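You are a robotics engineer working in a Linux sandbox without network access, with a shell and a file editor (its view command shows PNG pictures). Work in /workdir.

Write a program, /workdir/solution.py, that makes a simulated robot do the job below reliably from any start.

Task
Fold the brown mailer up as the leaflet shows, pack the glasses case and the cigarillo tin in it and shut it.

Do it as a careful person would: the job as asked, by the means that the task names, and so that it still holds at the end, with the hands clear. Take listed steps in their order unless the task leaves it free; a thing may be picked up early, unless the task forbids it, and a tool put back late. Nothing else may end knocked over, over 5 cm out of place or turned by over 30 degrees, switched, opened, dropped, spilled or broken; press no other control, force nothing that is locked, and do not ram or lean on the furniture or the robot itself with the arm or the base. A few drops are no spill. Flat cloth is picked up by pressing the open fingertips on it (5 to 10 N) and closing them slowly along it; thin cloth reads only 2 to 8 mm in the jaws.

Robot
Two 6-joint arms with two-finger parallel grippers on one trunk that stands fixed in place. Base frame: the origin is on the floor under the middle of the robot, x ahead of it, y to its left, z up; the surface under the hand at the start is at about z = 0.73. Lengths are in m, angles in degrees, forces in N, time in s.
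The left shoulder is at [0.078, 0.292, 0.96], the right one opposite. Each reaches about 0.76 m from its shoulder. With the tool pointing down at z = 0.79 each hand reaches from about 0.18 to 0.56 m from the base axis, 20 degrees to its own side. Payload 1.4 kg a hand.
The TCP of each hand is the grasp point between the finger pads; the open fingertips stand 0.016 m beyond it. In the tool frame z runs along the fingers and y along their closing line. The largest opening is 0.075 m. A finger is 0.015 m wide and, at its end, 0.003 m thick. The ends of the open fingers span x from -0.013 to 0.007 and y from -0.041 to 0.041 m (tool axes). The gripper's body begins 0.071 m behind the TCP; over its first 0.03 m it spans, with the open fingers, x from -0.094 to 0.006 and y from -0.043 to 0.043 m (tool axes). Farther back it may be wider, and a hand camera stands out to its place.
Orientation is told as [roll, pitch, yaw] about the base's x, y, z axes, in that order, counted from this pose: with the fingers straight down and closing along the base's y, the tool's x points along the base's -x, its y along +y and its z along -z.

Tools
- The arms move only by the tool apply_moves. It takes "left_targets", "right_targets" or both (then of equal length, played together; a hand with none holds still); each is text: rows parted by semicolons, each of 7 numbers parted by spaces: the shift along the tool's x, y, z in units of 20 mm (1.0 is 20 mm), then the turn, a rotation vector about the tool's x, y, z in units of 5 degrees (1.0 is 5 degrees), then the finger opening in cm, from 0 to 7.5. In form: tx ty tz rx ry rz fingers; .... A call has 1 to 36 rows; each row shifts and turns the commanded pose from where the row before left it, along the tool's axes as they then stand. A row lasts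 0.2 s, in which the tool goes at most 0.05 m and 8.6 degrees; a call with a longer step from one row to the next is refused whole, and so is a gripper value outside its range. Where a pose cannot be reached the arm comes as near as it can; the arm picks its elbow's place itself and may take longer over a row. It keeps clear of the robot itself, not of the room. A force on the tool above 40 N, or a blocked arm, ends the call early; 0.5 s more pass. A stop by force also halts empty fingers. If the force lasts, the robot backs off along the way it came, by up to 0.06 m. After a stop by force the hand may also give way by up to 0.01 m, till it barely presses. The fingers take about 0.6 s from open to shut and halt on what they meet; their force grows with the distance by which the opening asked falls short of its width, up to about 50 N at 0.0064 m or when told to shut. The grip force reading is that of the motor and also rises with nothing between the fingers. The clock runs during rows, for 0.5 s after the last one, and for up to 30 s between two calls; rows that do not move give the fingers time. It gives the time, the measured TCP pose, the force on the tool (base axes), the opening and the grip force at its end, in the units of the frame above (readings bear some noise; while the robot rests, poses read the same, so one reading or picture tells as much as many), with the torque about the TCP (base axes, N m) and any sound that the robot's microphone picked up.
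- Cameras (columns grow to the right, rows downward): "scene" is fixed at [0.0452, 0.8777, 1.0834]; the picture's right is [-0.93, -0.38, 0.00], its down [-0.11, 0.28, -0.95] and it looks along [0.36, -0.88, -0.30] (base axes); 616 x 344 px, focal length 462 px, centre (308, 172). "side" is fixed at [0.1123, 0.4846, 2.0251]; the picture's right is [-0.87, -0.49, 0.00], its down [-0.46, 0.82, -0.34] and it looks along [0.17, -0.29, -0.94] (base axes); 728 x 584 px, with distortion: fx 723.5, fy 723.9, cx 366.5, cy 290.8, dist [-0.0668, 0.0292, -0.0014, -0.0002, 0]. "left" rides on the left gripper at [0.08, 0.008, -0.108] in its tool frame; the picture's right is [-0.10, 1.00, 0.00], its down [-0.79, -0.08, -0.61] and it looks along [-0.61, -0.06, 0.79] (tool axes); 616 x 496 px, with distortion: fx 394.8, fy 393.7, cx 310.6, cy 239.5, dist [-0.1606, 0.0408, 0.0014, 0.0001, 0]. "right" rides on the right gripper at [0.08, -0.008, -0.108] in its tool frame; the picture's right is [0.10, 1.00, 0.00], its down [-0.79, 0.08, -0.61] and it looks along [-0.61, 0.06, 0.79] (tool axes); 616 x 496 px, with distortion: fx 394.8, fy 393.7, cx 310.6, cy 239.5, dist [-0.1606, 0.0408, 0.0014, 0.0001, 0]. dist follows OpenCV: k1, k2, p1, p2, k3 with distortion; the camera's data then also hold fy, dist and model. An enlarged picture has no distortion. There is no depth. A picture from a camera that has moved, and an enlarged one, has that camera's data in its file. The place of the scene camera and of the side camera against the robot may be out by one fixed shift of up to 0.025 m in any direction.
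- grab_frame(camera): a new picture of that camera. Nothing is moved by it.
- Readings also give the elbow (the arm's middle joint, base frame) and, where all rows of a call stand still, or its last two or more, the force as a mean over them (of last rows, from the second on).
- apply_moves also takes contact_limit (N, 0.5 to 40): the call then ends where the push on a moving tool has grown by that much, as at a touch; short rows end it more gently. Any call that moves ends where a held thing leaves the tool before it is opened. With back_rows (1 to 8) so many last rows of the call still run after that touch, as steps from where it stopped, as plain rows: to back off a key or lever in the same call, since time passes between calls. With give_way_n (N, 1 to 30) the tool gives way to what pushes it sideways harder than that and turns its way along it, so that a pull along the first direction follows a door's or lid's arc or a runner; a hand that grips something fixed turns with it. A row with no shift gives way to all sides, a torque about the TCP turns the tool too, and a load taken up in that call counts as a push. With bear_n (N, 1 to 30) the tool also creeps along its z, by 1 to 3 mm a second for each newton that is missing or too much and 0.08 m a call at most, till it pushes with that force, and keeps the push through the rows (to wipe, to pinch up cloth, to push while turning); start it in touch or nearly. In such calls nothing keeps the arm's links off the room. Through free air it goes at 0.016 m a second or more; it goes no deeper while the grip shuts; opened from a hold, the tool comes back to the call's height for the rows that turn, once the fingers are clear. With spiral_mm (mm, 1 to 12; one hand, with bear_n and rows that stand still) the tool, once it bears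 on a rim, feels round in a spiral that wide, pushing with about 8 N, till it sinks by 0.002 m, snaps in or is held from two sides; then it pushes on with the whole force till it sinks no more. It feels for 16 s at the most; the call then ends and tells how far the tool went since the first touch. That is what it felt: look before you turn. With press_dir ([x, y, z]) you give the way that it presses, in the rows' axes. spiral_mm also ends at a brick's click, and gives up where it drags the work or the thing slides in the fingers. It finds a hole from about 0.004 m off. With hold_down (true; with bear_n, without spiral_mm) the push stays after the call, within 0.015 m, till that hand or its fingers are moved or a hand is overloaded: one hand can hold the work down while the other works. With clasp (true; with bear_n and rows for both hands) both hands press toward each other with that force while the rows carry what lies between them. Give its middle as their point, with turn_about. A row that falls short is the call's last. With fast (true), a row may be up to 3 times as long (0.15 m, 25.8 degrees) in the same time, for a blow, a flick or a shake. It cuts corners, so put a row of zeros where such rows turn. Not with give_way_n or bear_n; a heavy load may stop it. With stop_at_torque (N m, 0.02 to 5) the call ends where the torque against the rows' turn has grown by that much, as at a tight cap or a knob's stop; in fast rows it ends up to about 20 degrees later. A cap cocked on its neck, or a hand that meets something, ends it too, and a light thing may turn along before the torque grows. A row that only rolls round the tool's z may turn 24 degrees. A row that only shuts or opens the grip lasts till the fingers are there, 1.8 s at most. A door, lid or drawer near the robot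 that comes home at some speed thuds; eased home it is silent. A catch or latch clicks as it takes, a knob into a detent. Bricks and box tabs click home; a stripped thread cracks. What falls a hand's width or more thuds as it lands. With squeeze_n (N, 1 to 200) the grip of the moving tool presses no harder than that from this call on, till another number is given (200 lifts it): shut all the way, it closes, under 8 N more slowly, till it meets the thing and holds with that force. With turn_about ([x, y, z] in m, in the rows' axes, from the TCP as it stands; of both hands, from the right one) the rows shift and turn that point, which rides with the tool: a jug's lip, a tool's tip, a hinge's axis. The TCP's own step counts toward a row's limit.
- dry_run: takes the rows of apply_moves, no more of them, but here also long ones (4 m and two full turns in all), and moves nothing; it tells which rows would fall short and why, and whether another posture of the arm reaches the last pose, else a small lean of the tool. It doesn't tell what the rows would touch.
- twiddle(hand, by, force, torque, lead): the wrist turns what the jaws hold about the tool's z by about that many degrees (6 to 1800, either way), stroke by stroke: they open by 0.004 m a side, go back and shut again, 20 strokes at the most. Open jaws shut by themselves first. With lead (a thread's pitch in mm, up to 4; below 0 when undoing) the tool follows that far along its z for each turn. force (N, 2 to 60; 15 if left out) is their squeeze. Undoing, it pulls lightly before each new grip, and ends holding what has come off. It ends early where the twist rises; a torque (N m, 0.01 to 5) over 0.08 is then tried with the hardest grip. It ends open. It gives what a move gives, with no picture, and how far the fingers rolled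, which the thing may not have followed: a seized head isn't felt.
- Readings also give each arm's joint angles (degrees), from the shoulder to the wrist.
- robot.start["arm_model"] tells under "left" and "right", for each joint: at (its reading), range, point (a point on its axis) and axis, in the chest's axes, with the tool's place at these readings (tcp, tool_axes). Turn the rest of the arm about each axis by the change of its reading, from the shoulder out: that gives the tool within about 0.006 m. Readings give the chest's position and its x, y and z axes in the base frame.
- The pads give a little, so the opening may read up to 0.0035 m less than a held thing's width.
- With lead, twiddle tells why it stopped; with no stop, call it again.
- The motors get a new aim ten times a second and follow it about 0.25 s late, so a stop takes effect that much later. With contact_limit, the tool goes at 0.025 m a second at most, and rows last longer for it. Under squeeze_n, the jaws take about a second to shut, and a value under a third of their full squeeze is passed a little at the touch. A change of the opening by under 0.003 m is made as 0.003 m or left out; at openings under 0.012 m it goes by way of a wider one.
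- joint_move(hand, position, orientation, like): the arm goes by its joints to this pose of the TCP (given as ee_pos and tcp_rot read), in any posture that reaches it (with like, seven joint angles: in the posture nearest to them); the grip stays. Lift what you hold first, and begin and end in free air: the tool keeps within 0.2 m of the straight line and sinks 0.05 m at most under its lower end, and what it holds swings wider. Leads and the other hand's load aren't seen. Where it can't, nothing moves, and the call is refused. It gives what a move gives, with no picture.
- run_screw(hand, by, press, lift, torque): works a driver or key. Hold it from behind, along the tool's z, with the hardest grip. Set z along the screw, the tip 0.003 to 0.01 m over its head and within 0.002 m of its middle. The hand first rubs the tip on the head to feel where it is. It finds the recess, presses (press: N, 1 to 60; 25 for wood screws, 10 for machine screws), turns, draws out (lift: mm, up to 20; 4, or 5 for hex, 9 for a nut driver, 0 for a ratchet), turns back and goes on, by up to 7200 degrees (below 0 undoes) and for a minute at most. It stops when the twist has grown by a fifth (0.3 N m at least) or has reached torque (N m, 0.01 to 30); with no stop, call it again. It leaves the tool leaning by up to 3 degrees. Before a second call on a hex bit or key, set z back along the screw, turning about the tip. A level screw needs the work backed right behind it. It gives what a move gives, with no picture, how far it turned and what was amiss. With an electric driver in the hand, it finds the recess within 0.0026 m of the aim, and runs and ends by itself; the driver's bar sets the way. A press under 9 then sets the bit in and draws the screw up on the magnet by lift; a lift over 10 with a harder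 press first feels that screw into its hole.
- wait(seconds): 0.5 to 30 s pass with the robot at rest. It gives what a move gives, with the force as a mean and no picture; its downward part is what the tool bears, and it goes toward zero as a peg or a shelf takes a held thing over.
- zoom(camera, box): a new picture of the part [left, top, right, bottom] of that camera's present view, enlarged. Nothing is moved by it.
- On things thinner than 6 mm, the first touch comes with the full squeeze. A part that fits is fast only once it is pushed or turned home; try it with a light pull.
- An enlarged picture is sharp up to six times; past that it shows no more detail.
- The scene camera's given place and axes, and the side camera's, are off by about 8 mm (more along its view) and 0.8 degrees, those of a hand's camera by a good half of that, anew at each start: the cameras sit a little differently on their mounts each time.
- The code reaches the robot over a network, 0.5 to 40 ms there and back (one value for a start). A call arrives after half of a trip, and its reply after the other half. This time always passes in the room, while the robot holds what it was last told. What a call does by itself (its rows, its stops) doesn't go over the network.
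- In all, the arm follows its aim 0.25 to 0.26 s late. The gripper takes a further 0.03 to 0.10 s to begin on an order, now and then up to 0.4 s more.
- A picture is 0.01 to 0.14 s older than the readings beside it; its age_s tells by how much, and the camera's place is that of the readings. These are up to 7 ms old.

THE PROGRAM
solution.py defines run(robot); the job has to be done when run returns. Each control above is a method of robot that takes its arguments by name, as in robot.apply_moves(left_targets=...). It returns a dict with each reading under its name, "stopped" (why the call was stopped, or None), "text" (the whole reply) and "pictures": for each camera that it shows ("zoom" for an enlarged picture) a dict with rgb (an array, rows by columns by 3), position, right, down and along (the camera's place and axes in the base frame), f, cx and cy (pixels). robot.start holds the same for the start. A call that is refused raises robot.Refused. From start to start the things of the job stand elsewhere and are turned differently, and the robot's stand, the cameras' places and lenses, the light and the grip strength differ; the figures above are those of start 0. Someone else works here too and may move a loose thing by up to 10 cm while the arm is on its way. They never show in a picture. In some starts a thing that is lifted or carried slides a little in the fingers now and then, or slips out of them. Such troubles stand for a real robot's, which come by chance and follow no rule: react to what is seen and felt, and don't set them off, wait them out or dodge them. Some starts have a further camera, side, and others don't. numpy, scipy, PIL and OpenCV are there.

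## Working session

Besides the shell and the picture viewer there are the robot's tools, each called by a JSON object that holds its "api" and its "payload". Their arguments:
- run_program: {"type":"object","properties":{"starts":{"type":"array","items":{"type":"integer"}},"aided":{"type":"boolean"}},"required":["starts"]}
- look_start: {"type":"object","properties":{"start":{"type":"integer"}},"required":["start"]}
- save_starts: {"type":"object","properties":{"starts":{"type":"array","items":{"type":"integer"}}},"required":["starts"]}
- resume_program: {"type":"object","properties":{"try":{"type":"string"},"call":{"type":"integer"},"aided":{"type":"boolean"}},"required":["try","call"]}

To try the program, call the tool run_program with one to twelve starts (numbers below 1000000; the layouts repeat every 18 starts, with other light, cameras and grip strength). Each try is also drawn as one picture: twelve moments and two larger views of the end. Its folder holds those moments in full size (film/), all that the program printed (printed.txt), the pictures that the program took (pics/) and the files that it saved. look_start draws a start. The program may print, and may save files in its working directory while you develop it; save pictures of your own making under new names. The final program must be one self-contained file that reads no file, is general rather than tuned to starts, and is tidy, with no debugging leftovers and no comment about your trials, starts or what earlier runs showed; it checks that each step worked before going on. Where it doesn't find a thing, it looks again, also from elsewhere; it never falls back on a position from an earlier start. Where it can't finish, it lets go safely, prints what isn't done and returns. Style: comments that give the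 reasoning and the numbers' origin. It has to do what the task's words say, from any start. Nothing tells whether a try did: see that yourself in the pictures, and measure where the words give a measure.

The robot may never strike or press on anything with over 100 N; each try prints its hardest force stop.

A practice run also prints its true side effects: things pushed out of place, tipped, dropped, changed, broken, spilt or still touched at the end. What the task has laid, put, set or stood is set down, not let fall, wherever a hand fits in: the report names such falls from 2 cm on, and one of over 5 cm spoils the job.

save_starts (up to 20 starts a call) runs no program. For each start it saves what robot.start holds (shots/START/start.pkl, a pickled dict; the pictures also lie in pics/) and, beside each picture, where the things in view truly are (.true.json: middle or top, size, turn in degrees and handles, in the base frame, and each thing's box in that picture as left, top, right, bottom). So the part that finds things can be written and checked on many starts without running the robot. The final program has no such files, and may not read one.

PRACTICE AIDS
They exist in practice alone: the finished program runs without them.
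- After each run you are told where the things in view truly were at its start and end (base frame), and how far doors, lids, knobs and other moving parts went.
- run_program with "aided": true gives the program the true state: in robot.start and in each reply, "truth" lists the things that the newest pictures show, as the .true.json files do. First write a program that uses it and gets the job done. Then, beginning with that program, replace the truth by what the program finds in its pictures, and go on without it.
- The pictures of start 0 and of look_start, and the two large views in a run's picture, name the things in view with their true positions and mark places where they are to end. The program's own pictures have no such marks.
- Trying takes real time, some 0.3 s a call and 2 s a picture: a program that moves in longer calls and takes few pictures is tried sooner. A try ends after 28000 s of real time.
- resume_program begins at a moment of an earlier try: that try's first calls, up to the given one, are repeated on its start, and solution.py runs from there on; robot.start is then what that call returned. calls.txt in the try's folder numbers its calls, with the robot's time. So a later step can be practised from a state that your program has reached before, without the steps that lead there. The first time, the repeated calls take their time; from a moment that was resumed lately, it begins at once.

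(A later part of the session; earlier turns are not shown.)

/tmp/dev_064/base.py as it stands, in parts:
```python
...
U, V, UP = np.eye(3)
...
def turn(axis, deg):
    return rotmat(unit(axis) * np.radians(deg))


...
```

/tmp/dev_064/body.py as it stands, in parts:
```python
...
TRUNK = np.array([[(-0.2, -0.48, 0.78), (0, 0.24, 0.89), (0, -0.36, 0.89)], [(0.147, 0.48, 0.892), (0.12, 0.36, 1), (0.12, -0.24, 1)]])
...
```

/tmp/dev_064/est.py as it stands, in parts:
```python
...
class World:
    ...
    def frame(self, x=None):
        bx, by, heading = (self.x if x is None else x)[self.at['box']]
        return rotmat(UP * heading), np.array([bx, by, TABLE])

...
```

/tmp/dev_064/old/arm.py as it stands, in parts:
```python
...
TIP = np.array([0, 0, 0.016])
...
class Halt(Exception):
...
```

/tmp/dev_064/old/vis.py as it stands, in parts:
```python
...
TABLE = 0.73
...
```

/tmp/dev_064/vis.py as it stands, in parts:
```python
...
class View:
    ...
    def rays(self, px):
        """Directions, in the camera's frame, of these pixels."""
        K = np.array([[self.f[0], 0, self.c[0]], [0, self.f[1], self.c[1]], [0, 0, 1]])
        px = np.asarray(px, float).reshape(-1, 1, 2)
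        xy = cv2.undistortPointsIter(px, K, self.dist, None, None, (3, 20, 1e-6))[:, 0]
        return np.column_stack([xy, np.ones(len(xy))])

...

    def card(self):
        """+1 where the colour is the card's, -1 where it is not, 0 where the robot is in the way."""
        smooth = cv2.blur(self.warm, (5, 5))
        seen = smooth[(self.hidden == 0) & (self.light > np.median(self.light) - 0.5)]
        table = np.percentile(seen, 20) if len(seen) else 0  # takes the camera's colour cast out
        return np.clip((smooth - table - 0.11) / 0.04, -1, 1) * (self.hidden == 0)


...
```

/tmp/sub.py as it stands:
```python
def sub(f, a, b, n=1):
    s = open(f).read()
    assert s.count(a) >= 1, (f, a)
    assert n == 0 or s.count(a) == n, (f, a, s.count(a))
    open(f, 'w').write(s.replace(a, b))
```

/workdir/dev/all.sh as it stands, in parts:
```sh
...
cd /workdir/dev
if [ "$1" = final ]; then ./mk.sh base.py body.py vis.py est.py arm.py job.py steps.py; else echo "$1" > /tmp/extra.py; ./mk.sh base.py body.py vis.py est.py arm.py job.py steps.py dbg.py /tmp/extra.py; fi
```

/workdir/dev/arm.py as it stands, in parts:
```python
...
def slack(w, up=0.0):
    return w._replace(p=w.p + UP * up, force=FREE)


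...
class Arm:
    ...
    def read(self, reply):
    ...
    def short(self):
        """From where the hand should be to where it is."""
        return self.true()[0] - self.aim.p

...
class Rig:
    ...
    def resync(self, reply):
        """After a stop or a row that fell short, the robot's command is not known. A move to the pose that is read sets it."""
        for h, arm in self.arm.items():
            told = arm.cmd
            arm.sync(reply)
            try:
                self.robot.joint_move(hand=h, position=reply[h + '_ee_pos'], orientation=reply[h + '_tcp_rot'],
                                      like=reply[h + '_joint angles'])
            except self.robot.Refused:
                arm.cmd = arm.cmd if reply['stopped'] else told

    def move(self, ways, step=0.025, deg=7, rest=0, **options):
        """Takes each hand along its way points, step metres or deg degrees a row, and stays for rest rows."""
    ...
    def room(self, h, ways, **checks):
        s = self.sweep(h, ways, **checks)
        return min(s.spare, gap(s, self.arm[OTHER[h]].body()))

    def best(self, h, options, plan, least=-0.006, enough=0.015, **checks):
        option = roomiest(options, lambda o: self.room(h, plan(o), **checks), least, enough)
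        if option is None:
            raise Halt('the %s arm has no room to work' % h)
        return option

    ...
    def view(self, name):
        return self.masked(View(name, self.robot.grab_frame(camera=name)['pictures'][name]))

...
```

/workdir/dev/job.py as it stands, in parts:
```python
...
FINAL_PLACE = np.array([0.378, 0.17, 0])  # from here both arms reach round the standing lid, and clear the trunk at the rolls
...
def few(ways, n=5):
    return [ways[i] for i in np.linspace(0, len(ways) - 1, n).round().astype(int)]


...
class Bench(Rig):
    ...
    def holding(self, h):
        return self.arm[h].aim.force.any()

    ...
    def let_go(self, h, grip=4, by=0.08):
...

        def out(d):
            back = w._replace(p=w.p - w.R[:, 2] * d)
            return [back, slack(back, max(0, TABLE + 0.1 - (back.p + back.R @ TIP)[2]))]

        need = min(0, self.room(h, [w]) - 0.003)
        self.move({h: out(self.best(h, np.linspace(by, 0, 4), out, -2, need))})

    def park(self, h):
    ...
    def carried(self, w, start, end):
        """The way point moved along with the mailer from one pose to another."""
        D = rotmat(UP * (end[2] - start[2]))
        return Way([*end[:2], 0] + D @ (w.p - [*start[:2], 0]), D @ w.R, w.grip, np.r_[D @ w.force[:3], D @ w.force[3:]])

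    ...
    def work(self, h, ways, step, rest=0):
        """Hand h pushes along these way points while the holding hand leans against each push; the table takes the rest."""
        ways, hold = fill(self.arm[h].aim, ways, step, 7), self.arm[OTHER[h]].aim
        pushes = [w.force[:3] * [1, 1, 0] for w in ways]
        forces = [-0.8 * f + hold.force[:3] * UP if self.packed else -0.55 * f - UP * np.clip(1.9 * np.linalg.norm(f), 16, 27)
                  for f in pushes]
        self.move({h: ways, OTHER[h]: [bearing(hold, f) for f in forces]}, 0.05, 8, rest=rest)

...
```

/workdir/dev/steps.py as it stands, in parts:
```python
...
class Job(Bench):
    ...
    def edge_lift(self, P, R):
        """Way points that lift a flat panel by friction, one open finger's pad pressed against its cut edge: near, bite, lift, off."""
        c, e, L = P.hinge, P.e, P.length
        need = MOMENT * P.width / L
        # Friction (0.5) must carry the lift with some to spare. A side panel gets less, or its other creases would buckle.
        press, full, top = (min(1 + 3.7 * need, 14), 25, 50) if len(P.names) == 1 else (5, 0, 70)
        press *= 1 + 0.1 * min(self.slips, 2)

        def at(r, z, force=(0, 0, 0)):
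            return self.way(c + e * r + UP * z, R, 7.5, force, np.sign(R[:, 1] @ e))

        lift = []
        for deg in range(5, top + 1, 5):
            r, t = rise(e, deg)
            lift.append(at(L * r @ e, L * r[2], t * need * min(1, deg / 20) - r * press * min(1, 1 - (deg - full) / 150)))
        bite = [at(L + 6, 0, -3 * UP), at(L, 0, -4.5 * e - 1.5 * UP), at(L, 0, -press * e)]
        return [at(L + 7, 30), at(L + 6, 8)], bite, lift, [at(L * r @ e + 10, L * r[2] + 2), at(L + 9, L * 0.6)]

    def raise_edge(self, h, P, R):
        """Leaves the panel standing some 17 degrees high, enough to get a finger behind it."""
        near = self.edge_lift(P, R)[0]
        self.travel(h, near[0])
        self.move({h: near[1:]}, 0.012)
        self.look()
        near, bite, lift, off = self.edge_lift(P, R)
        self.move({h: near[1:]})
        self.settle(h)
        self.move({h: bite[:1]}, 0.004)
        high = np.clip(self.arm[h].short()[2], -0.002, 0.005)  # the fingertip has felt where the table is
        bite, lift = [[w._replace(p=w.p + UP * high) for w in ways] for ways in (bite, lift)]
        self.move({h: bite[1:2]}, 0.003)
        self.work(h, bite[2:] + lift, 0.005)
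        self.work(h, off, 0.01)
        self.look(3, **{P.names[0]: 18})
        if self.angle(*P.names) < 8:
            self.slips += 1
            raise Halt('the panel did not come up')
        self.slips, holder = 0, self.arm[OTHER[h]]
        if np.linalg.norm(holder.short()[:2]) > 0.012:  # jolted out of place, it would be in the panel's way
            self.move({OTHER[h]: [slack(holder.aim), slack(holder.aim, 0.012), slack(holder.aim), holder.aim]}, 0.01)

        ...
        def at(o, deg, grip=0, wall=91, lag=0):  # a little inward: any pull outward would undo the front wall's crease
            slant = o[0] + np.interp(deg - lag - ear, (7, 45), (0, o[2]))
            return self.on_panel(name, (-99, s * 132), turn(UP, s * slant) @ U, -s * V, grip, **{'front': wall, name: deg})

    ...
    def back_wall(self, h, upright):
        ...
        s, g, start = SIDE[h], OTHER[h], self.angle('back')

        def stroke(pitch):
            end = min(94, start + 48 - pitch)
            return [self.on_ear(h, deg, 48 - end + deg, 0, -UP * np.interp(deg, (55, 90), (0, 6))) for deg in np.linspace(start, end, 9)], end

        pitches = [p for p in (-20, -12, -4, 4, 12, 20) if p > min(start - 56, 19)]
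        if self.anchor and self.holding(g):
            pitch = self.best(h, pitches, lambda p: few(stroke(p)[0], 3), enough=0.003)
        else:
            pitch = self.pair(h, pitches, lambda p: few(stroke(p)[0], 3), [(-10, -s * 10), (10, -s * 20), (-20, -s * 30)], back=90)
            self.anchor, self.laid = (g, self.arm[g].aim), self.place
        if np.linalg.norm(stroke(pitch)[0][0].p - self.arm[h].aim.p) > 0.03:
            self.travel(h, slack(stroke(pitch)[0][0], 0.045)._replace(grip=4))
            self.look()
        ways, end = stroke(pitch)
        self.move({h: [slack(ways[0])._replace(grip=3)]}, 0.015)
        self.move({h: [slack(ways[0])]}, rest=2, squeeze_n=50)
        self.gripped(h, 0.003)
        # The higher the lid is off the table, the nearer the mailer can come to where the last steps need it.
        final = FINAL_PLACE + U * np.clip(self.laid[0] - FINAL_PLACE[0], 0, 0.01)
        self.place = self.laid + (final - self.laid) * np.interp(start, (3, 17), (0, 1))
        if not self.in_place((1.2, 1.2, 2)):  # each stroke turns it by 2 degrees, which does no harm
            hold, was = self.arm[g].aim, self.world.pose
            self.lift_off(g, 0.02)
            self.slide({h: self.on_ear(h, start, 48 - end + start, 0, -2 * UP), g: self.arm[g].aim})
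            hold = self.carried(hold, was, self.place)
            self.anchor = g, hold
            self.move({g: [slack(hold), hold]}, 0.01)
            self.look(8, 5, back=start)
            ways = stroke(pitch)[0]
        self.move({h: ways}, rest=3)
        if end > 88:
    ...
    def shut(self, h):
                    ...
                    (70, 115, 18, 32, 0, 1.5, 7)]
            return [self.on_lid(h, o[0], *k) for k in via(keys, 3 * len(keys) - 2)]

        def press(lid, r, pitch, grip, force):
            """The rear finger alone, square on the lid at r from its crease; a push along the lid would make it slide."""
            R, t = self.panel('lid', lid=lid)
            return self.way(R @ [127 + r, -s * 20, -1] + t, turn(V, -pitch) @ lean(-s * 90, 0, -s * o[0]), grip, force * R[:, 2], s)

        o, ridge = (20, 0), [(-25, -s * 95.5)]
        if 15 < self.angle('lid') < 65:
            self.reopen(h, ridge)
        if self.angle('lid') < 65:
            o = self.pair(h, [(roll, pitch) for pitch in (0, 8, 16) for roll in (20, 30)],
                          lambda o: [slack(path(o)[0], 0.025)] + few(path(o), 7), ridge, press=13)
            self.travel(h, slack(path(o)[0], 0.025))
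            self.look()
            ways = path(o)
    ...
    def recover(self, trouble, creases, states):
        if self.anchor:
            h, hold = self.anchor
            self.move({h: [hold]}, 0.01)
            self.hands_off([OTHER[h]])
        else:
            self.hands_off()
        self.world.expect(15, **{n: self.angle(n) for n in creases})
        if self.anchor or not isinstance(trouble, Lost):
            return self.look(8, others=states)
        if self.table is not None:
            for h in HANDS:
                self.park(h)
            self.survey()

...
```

```bash
cd /workdir/dev && cat > /tmp/e4.py <<'EOF'
exec(open('/tmp/sub.py').read())
# 1. back wall: plan the stroke for the place that the slide leads to, too
sub('steps.py', """            pitch = self.best(h, pitches, lambda p: few(stroke(p)[0], 3), enough=0.003)
""", """            # The higher the lid is off the table, the nearer the mailer can come to where the last steps need it.
            final = FINAL_PLACE + U * np.clip(self.laid[0] - FINAL_PLACE[0], 0, 0.01)
            self.place, now = self.laid + (final - self.laid) * np.interp(start, (3, 17), (0, 1)), self.world.pose
            pitch = self.best(h, pitches, lambda p: [self.carried(w, now, at) for at in (now, self.place) for w in few(stroke(p)[0], 3)],
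                              enough=-0.003)
""")
sub('steps.py', """        # The higher the lid is off the table, the nearer the mailer can come to where the last steps need it.
        final = FINAL_PLACE + U * np.clip(self.laid[0] - FINAL_PLACE[0], 0, 0.01)
        self.place = self.laid + (final - self.laid) * np.interp(start, (3, 17), (0, 1))
        if not""", """        if not""")
# 2. let_go at the end of the reach
sub('job.py', """        def out(d):
            back = w._replace(p=w.p - w.R[:, 2] * d)
            return [back, slack(back, max(0, TABLE + 0.1 - (back.p + back.R @ TIP)[2]))]

        need = min(0, self.room(h, [w]) - 0.003)
        self.move({h: out(self.best(h, np.linspace(by, 0, 4), out, -2, need))})
""", """        def out(d, tilt=0):
            \"\"\"At the end of its reach, the hand can rise only if it leans so that its wrist comes nearer.\"\"\"
            back = w._replace(p=w.p - w.R[:, 2] * d)
            leant = back._replace(R=turn(np.cross(w.p - self.arm[h].kin.pt[0], UP), tilt) @ w.R)
            return [back, slack(leant, max(0, TABLE + 0.1 - (back.p + back.R @ TIP)[2]))]

        d = self.best(h, np.linspace(by, 0, 4), out, -2, min(0, self.room(h, [w]) - 0.003))
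        self.move({h: out(d, self.best(h, (0, 15, 30), lambda tilt: out(d, tilt), -2, -1))})
""")
# 3. the trunk may stand between a camera and the mailer
sub('vis.py', """    def card(self):""", """    def hide_boxes(self, Rc, eye, boxes):
        px = np.mgrid[2:self.size[0]:4, 2:self.size[1]:4].T
        t = (boxes[:, :, None] - eye) / (self.rays(px) @ Rc.T)
        hit = (np.maximum(t.min(0).max(-1), 0) < t.max(0).min(-1)).any(0).reshape(px.shape[:2])
        self.hidden |= cv2.resize(cv2.dilate(hit.astype(np.uint8), np.ones((5, 5))), self.size, interpolation=cv2.INTER_NEAREST)

    def card(self):""")
sub('arm.py', """        for h, arm in self.arm.items():
            if h != view.name:
""", """        if eye[0] < TRUNK[1, 0, 0]:  # from farther ahead, the trunk is never in the way
            view.hide_boxes(Rc, eye, TRUNK)
        for h, arm in self.arm.items():
            if h != view.name:
""")
# 4. ridge
sub('steps.py', "o, ridge = (20, 0), [(-25, -s * 95.5)]", "o, ridge = (20, 0), [(-25, -s * 93.8)]  # the leaning fingers touch 2 mm farther out, in its middle")
# 5. missed bite
sub('steps.py', """        self.work(h, bite[2:] + lift, 0.005)
        self.work(h, off, 0.01)
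""", """        if self.arm[h].short() @ self.world.frame()[0] @ P.e < -0.015:
            raise Halt('the finger has missed the edge')
        self.work(h, bite[2:] + lift, 0.005)
        self.work(h, off, 0.01)
""")
sub('steps.py', "bite = [at(L + 6, 0, -3 * UP)", "bite = [at(L + 7, 0, -3 * UP)")
sub('steps.py', "return [at(L + 7, 30), at(L + 6, 8)], bite", "return [at(L + 7, 30), at(L + 7, 8)], bite")
sub('steps.py', "            self.move({h: [hold]}, 0.01)\n", "            self.move({h: [hold] if self.holding(h) else [slack(hold), hold]}, 0.01)\n")
EOF
python3 /tmp/e4.py; cat /tmp/b1.py; cd ..; for r in runs/06[46]_*; do echo -n "$(basename $r | cut -c1-3,10-): "; awk '/^-- 9 /,/^-- 10/' $r/log.txt | grep -o "option -*[0-9]*$\|best -*[0-9]*$\|back=[0-9]*\|slide" | head -12 | tr '\n' ' '; echo; done
```

```text
exec(open('/workdir/dev/off.py').read())
def walk(run):
    j = ck(run, 9); W = j.world; j.anchor = j.laid = None; out = [run, (W.pose * [1000, 1000, 57.3]).round()]
    def move(ways, *a, **k):
        for h, p in ways.items():
            arm = j.arm[h]
            for w, q in arm.solve(fill(arm.aim, p, .025, 7)): arm.aim, arm.q_aim = w, q
    def travel(h, w): arm = j.arm[h]; arm.aim, arm.q_aim = w, arm.ik(w)[0]
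    def look(*a, **f): W.expect(1, **{k: v * (0.35 / 0.37 if k == 'back' and v < 80 and len(a) == 1 else 1) for k, v in f.items()})
    def best(h, options, plan, *a, **k):
        o = Rig.best(j, h, options, plan, *a, **k); out.append('p%s(%.0f)' % (o, j.room(h, plan(o)) * 1000)); return o
    j.move, j.travel, j.look, j.best, j.settle, j.gripped = move, travel, look, best, lambda *a: 0, lambda *a: 0
    for i in range(8):
        if j.holding('left') and j.angle('back') > 80: break
        try: j.back_wall('left', 84)
        except Halt as e: out.append('HALT %s' % e); break
        out.append('-> %.0f @%s |' % (j.angle('back'), (W.pose * [1000, 1000, 57.3]).round()))
    return ' '.join(map(str, out))
from multiprocessing import Pool
with Pool(8) as p:
    for l in p.map(walk, ['058_start%d' % k for k in (11, 0, 7, 10, 15, 17, 14)]): print(l)
06470: option -4 back=51 back=15 best -4 slide back=14 back=65 back=22 best -12 back=80 back=30 best -20 
06471: option -12 back=58 back=19 best -12 slide back=78 back=29 best -20 back=92 back=90 back=89 
06472: option -12 back=57 back=19 best -12 slide best -12 back=76 back=28 best -12 back=86 back=34 best -20 
06473: 
06475: option -4 back=50 back=15 best -12 back=73 back=26 best -12 back=85 back=33 best -20 slide back=89 
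06477: option -4 back=50 back=15 best -12 back=74 back=27 best -12 back=86 back=33 best -20 slide back=91 
06478: option -12 back=58 back=19 best -20 slide back=86 back=32 best -20 back=92 back=90 
06479: option -12 back=57 back=20 best -12 back=78 back=29 best -20 slide back=91 back=88 
06481: option -12 back=58 back=20 best -20 slide back=87 back=33 best -20 back=92 back=89 
06483: option 20 back=28 back=8 best 12 slide back=44 back=14 best -12 slide back=70 back=25 best -20 
06485: option -4 back=50 back=15 best -12 back=73 back=26 best -12 back=85 back=33 best -20 back=92 back=89 
06487: option -12 back=57 back=19 best -12 slide back=77 back=29 best -20 slide back=90 back=88 
066100: option -12 back=57 back=20 best -20 slide 
066101: option 20 back=28 back=8 best -4 slide back=58 back=19 best -4 slide back=69 back=24 best -20 
066102: option -12 back=58 back=19 best -12 back=78 back=29 best -20 slide back=91 back=88 back=87 
066104: option -12 back=58 back=20 best -12 back=78 back=29 best -20 back=92 back=90 back=89 
066107: option -12 back=58 back=20 best -12 back=78 back=29 best -20 back=92 back=90 
066109: option -4 back=49 back=15 best -12 slide back=72 back=26 best -20 slide back=91 back=90 
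06690: option -12 back=57 back=19 best -12 slide back=76 back=28 best -12 back=86 back=34 best -20 slide 
06691: option -4 back=50 back=15 best -12 slide back=73 back=26 best -20 slide back=91 back=90 
06692: option -20 back=66 back=22 best -20 slide back=89 
06694: option -12 back=57 back=19 best -20 back=85 back=32 best -20 slide back=91 back=88 
06698: option 4 back=44 back=13 best 4 slide back=56 back=18 best -12 back=77 back=28 best -12 back=86 
06699: option -12 back=58 back=20 best -12 slide back=78 back=29 best -20 back=91 back=88 
```

```bash
cd /workdir; cat /tmp/e4.py; wc -l dev/*.py
```

```text
exec(open('/tmp/sub.py').read())
# 1. back wall: plan the stroke for the place that the slide leads to, too
sub('steps.py', """            pitch = self.best(h, pitches, lambda p: few(stroke(p)[0], 3), enough=0.003)
""", """            # The higher the lid is off the table, the nearer the mailer can come to where the last steps need it.
            final = FINAL_PLACE + U * np.clip(self.laid[0] - FINAL_PLACE[0], 0, 0.01)
            self.place, now = self.laid + (final - self.laid) * np.interp(start, (3, 17), (0, 1)), self.world.pose
            pitch = self.best(h, pitches, lambda p: [self.carried(w, now, at) for at in (now, self.place) for w in few(stroke(p)[0], 3)],
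                              enough=-0.003)
""")
sub('steps.py', """        # The higher the lid is off the table, the nearer the mailer can come to where the last steps need it.
        final = FINAL_PLACE + U * np.clip(self.laid[0] - FINAL_PLACE[0], 0, 0.01)
        self.place = self.laid + (final - self.laid) * np.interp(start, (3, 17), (0, 1))
        if not""", """        if not""")
# 2. let_go at the end of the reach
sub('job.py', """        def out(d):
            back = w._replace(p=w.p - w.R[:, 2] * d)
            return [back, slack(back, max(0, TABLE + 0.1 - (back.p + back.R @ TIP)[2]))]

        need = min(0, self.room(h, [w]) - 0.003)
        self.move({h: out(self.best(h, np.linspace(by, 0, 4), out, -2, need))})
""", """        def out(d, tilt=0):
            \"\"\"At the end of its reach, the hand can rise only if it leans so that its wrist comes nearer.\"\"\"
            back = w._replace(p=w.p - w.R[:, 2] * d)
            leant = back._replace(R=turn(np.cross(w.p - self.arm[h].kin.pt[0], UP), tilt) @ w.R)
            return [back, slack(leant, max(0, TABLE + 0.1 - (back.p + back.R @ TIP)[2]))]

        d = self.best(h, np.linspace(by, 0, 4), out, -2, min(0, self.room(h, [w]) - 0.003))
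        self.move({h: out(d, self.best(h, (0, 15, 30), lambda tilt: out(d, tilt), -2, -1))})
""")
# 3. the trunk may stand between a camera and the mailer
sub('vis.py', """    def card(self):""", """    def hide_boxes(self, Rc, eye, boxes):
        px = np.mgrid[2:self.size[0]:4, 2:self.size[1]:4].T
        t = (boxes[:, :, None] - eye) / (self.rays(px) @ Rc.T)
        hit = (np.maximum(t.min(0).max(-1), 0) < t.max(0).min(-1)).any(0).reshape(px.shape[:2])
        self.hidden |= cv2.resize(cv2.dilate(hit.astype(np.uint8), np.ones((5, 5))), self.size, interpolation=cv2.INTER_NEAREST)

    def card(self):""")
sub('arm.py', """        for h, arm in self.arm.items():
            if h != view.name:
""", """        if eye[0] < TRUNK[1, 0, 0]:  # from farther ahead, the trunk is never in the way
            view.hide_boxes(Rc, eye, TRUNK)
        for h, arm in self.arm.items():
            if h != view.name:
""")
# 4. ridge
sub('steps.py', "o, ridge = (20, 0), [(-25, -s * 95.5)]", "o, ridge = (20, 0), [(-25, -s * 93.8)]  # the leaning fingers touch 2 mm farther out, in its middle")
# 5. missed bite
sub('steps.py', """        self.work(h, bite[2:] + lift, 0.005)
        self.work(h, off, 0.01)
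""", """        if self.arm[h].short() @ self.world.frame()[0] @ P.e < -0.015:
            raise Halt('the finger has missed the edge')
        self.work(h, bite[2:] + lift, 0.005)
        self.work(h, off, 0.01)
""")
sub('steps.py', "bite = [at(L + 6, 0, -3 * UP)", "bite = [at(L + 7, 0, -3 * UP)")
sub('steps.py', "return [at(L + 7, 30), at(L + 6, 8)], bite", "return [at(L + 7, 30), at(L + 7, 8)], bite")
sub('steps.py', "            self.move({h: [hold]}, 0.01)\n", "            self.move({h: [hold] if self.holding(h) else [slack(hold), hold]}, 0.01)\n")
   348 dev/arm.py
    98 dev/base.py
    71 dev/body.py
   142 dev/dbg.py
   388 dev/est.py
    34 dev/feas.py
   315 dev/job.py
    85 dev/loc.py
    29 dev/looks.py
    16 dev/off.py
    14 dev/pic.py
    25 dev/rec.py
    17 dev/sheet.py
   198 dev/sim.py
   663 dev/steps.py
    16 dev/sum.py
    10 dev/t2.py
    25 dev/t7.py
     7 dev/t8.py
     5 dev/tab.py
   196 dev/vis.py
  2702 total
```

```bash
cd /workdir; cat /tmp/b1.py; cat /tmp/l3.py; cat dev/off.py; cat dev/all.sh
```

```text
exec(open('/workdir/dev/off.py').read())
def walk(run):
    j = ck(run, 9); W = j.world; j.anchor = j.laid = None; out = [run, (W.pose * [1000, 1000, 57.3]).round()]
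    def move(ways, *a, **k):
        for h, p in ways.items():
            arm = j.arm[h]
            for w, q in arm.solve(fill(arm.aim, p, .025, 7)): arm.aim, arm.q_aim = w, q
    def travel(h, w): arm = j.arm[h]; arm.aim, arm.q_aim = w, arm.ik(w)[0]
    def look(*a, **f): W.expect(1, **{k: v * (0.35 / 0.37 if k == 'back' and v < 80 and len(a) == 1 else 1) for k, v in f.items()})
    def best(h, options, plan, *a, **k):
        o = Rig.best(j, h, options, plan, *a, **k); out.append('p%s(%.0f)' % (o, j.room(h, plan(o)) * 1000)); return o
    j.move, j.travel, j.look, j.best, j.settle, j.gripped = move, travel, look, best, lambda *a: 0, lambda *a: 0
    for i in range(8):
        if j.holding('left') and j.angle('back') > 80: break
        try: j.back_wall('left', 84)
        except Halt as e: out.append('HALT %s' % e); break
        out.append('-> %.0f @%s |' % (j.angle('back'), (W.pose * [1000, 1000, 57.3]).round()))
    return ' '.join(map(str, out))
from multiprocessing import Pool
with Pool(8) as p:
    for l in p.map(walk, ['058_start%d' % k for k in (11, 0, 7, 10, 15, 17, 14)]): print(l)
exec(open('/workdir/dev/looks.py').read())
ims=[]
for run,call in (('066_start98',443),('066_start98',475)):
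    r=find(run,call); V_=views_of(r); W=world_of(r,'post'); W.loose[[HINGES.index(n) for n in HINGES if n[:-1] in ('outer','top','inner','fear','bear')]]=False
    print([ (round(W.match([v]),2)) for v in V_])
    ims+=[overlay(W,v) for v in V_]
sheet(ims,3,520)
# offline: load a real checkpoint for planning experiments
import sys, os, glob
os.chdir('/tmp')
for f in 'base body vis est arm job steps dbg'.split(): exec(compile(open('/workdir/dev/%s.py' % f).read(), f, 'exec'))
class Stop(Exception): pass
class Fake:
    start = {}; Refused = Stop
def ck(run, k):
    return load(Fake(), glob.glob('/workdir/runs/%s/s%d.pkl' % (run, k))[0])
def parts(j, h, ways, other=None):
    arm = j.arm[h]; kin = arm.kin; q = None
    for w in ways:
        q, err = arm.ik(w, q); o = arm.order(q, w.force); b, bo = arm.balls(q, w.grip), balls(kin, o, w.grip)
        d = np.linalg.norm(np.maximum(np.maximum(TRUNK[0][0] - bo[:, :3], bo[:, :3] - TRUNK[1][0]), 0), axis=-1) - bo[:, 3]
        print('  ', h, j.to_box(w.p).round(), 'err %.3f' % err, np.degrees(q).round(), 'beam %.0f/%.0f (ball %d)' % (off_trunk(b, 0) * 1000, d.min() * 1000, d.argmin()),
              '' if other is None else 'other %.0f/%.0f' % (apart(b, other.true) * 1000, apart(bo, other.ordered) * 1000))
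#!/bin/bash
# all.sh [extra python line] : debug build ; all.sh final : final build
cd /workdir/dev
if [ "$1" = final ]; then ./mk.sh base.py body.py vis.py est.py arm.py job.py steps.py; else echo "$1" > /tmp/extra.py; ./mk.sh base.py body.py vis.py est.py arm.py job.py steps.py dbg.py /tmp/extra.py; fi
```

```bash
cd /workdir
sed -i "s/\['058_start%d' % k for k in (11, 0, 7, 10, 15, 17, 14)\]/sorted(os.path.basename(os.path.dirname(f)) for f in glob.glob('\/workdir\/runs\/06[46]_*\/s9.pkl'))/" /tmp/b1.py; nproc; time python3 /tmp/b1.py
```

```text
2
064_start70 [421. 177.  -2.] -> 18 @[421. 177.  -2.] | p-4(27) -> 25 @[350. 118.   0.] | HALT the left arm has no room to work
064_start71 [381. 178.  -3.] -> 21 @[381. 178.  -3.] | p-12(25) -> 28 @[381. 178.  -3.] | p-20(10) -> 89 @[381. 178.  -3.] |
064_start72 [365. 197.  -3.] -> 21 @[365. 197.  -3.] | p12(-5) -> 20 @[293. 139.   0.] | HALT the left arm has no room to work
064_start75 [383. 169.  -2.] -> 18 @[383. 169.  -2.] | p-12(18) -> 27 @[383. 169.  -2.] | p-12(21) -> 31 @[383. 169.  -2.] | p-20(7) -> 89 @[383. 169.  -2.] |
064_start77 [380. 180.  -1.] -> 18 @[380. 180.  -1.] | p-12(12) -> 27 @[380. 180.  -1.] | p-12(15) -> 31 @[380. 180.  -1.] | p-20(0) -> 89 @[380. 180.  -1.] |
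064_start78 [372. 175.  -2.] -> 21 @[372. 175.  -2.] | p-20(8) -> 89 @[372. 175.  -2.] |
064_start79 [385. 179.  -2.] -> 21 @[385. 179.  -2.] | p-12(24) -> 28 @[385. 179.  -2.] | p-20(1) -> 89 @[385. 179.  -2.] |
064_start81 [381. 241.  -1.] -> 21 @[381. 241.  -1.] | HALT the left arm has no room to work
064_start83 [332. 200.   3.] -> 10 @[332. 200.   3.] | p-12(-2) HALT the left arm cannot reach [0.3 0.2 0.8]
064_start85 [381. 169.  -2.] -> 18 @[381. 169.  -2.] | p-12(18) -> 27 @[381. 169.  -2.] | p-12(21) -> 31 @[381. 169.  -2.] | p-20(7) -> 89 @[381. 169.  -2.] |
064_start87 [385. 239.   3.] -> 21 @[385. 239.   3.] | HALT the left arm has no room to work
066_start100 [363. 188.   3.] -> 21 @[363. 188.   3.] | p-12(21) -> 28 @[287. 130.   0.] | p20(-3) HALT the right arm cannot reach [0.5 0.2 0.8]
066_start101 [331. 191.  -2.] -> 10 @[331. 191.  -2.] | p-20(-2) HALT the left arm cannot reach [0.3 0.2 0.8]
066_start102 [384. 181.  -2.] -> 21 @[384. 181.  -2.] | p-12(24) -> 28 @[384. 181.  -2.] | p-20(1) -> 89 @[384. 181.  -2.] |
066_start104 [389. 179.  -2.] -> 21 @[389. 179.  -2.] | p-12(23) -> 28 @[389. 179.  -2.] | p-20(-2) -> 89 @[389. 179.  -2.] |
066_start107 [378. 177.  -2.] -> 21 @[378. 177.  -2.] | p-12(26) -> 28 @[378. 177.  -2.] | p-20(11) -> 89 @[378. 177.  -2.] |
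066_start109 [350. 257.   7.] -> 18 @[350. 257.   7.] | HALT the left arm has no room to work
066_start90 [361. 186.  -3.] -> 21 @[361. 186.  -3.] | p-12(2) -> 28 @[289. 127.   0.] | HALT the left arm has no room to work
066_start91 [351. 257.   8.] -> 18 @[351. 257.   8.] | HALT the left arm has no room to work
066_start92 [358. 178.   3.] -> 24 @[358. 178.   3.] | p-20(4) -> 89 @[285. 120.   0.] |
066_start94 [377. 174.  -2.] -> 21 @[377. 174.  -2.] | p-20(0) -> 89 @[377. 174.  -2.] |
066_start98 [414. 134. -16.] -> 15 @[414. 134. -16.] | p4(36) -> 21 @[342.  73.  -2.] | HALT the left arm has no room to work
066_start99 [383. 247.  -3.] -> 21 @[383. 247.  -3.] | HALT the left arm has no room to work
real	0m5.230s
user	0m8.539s
sys	0m0.363s
```

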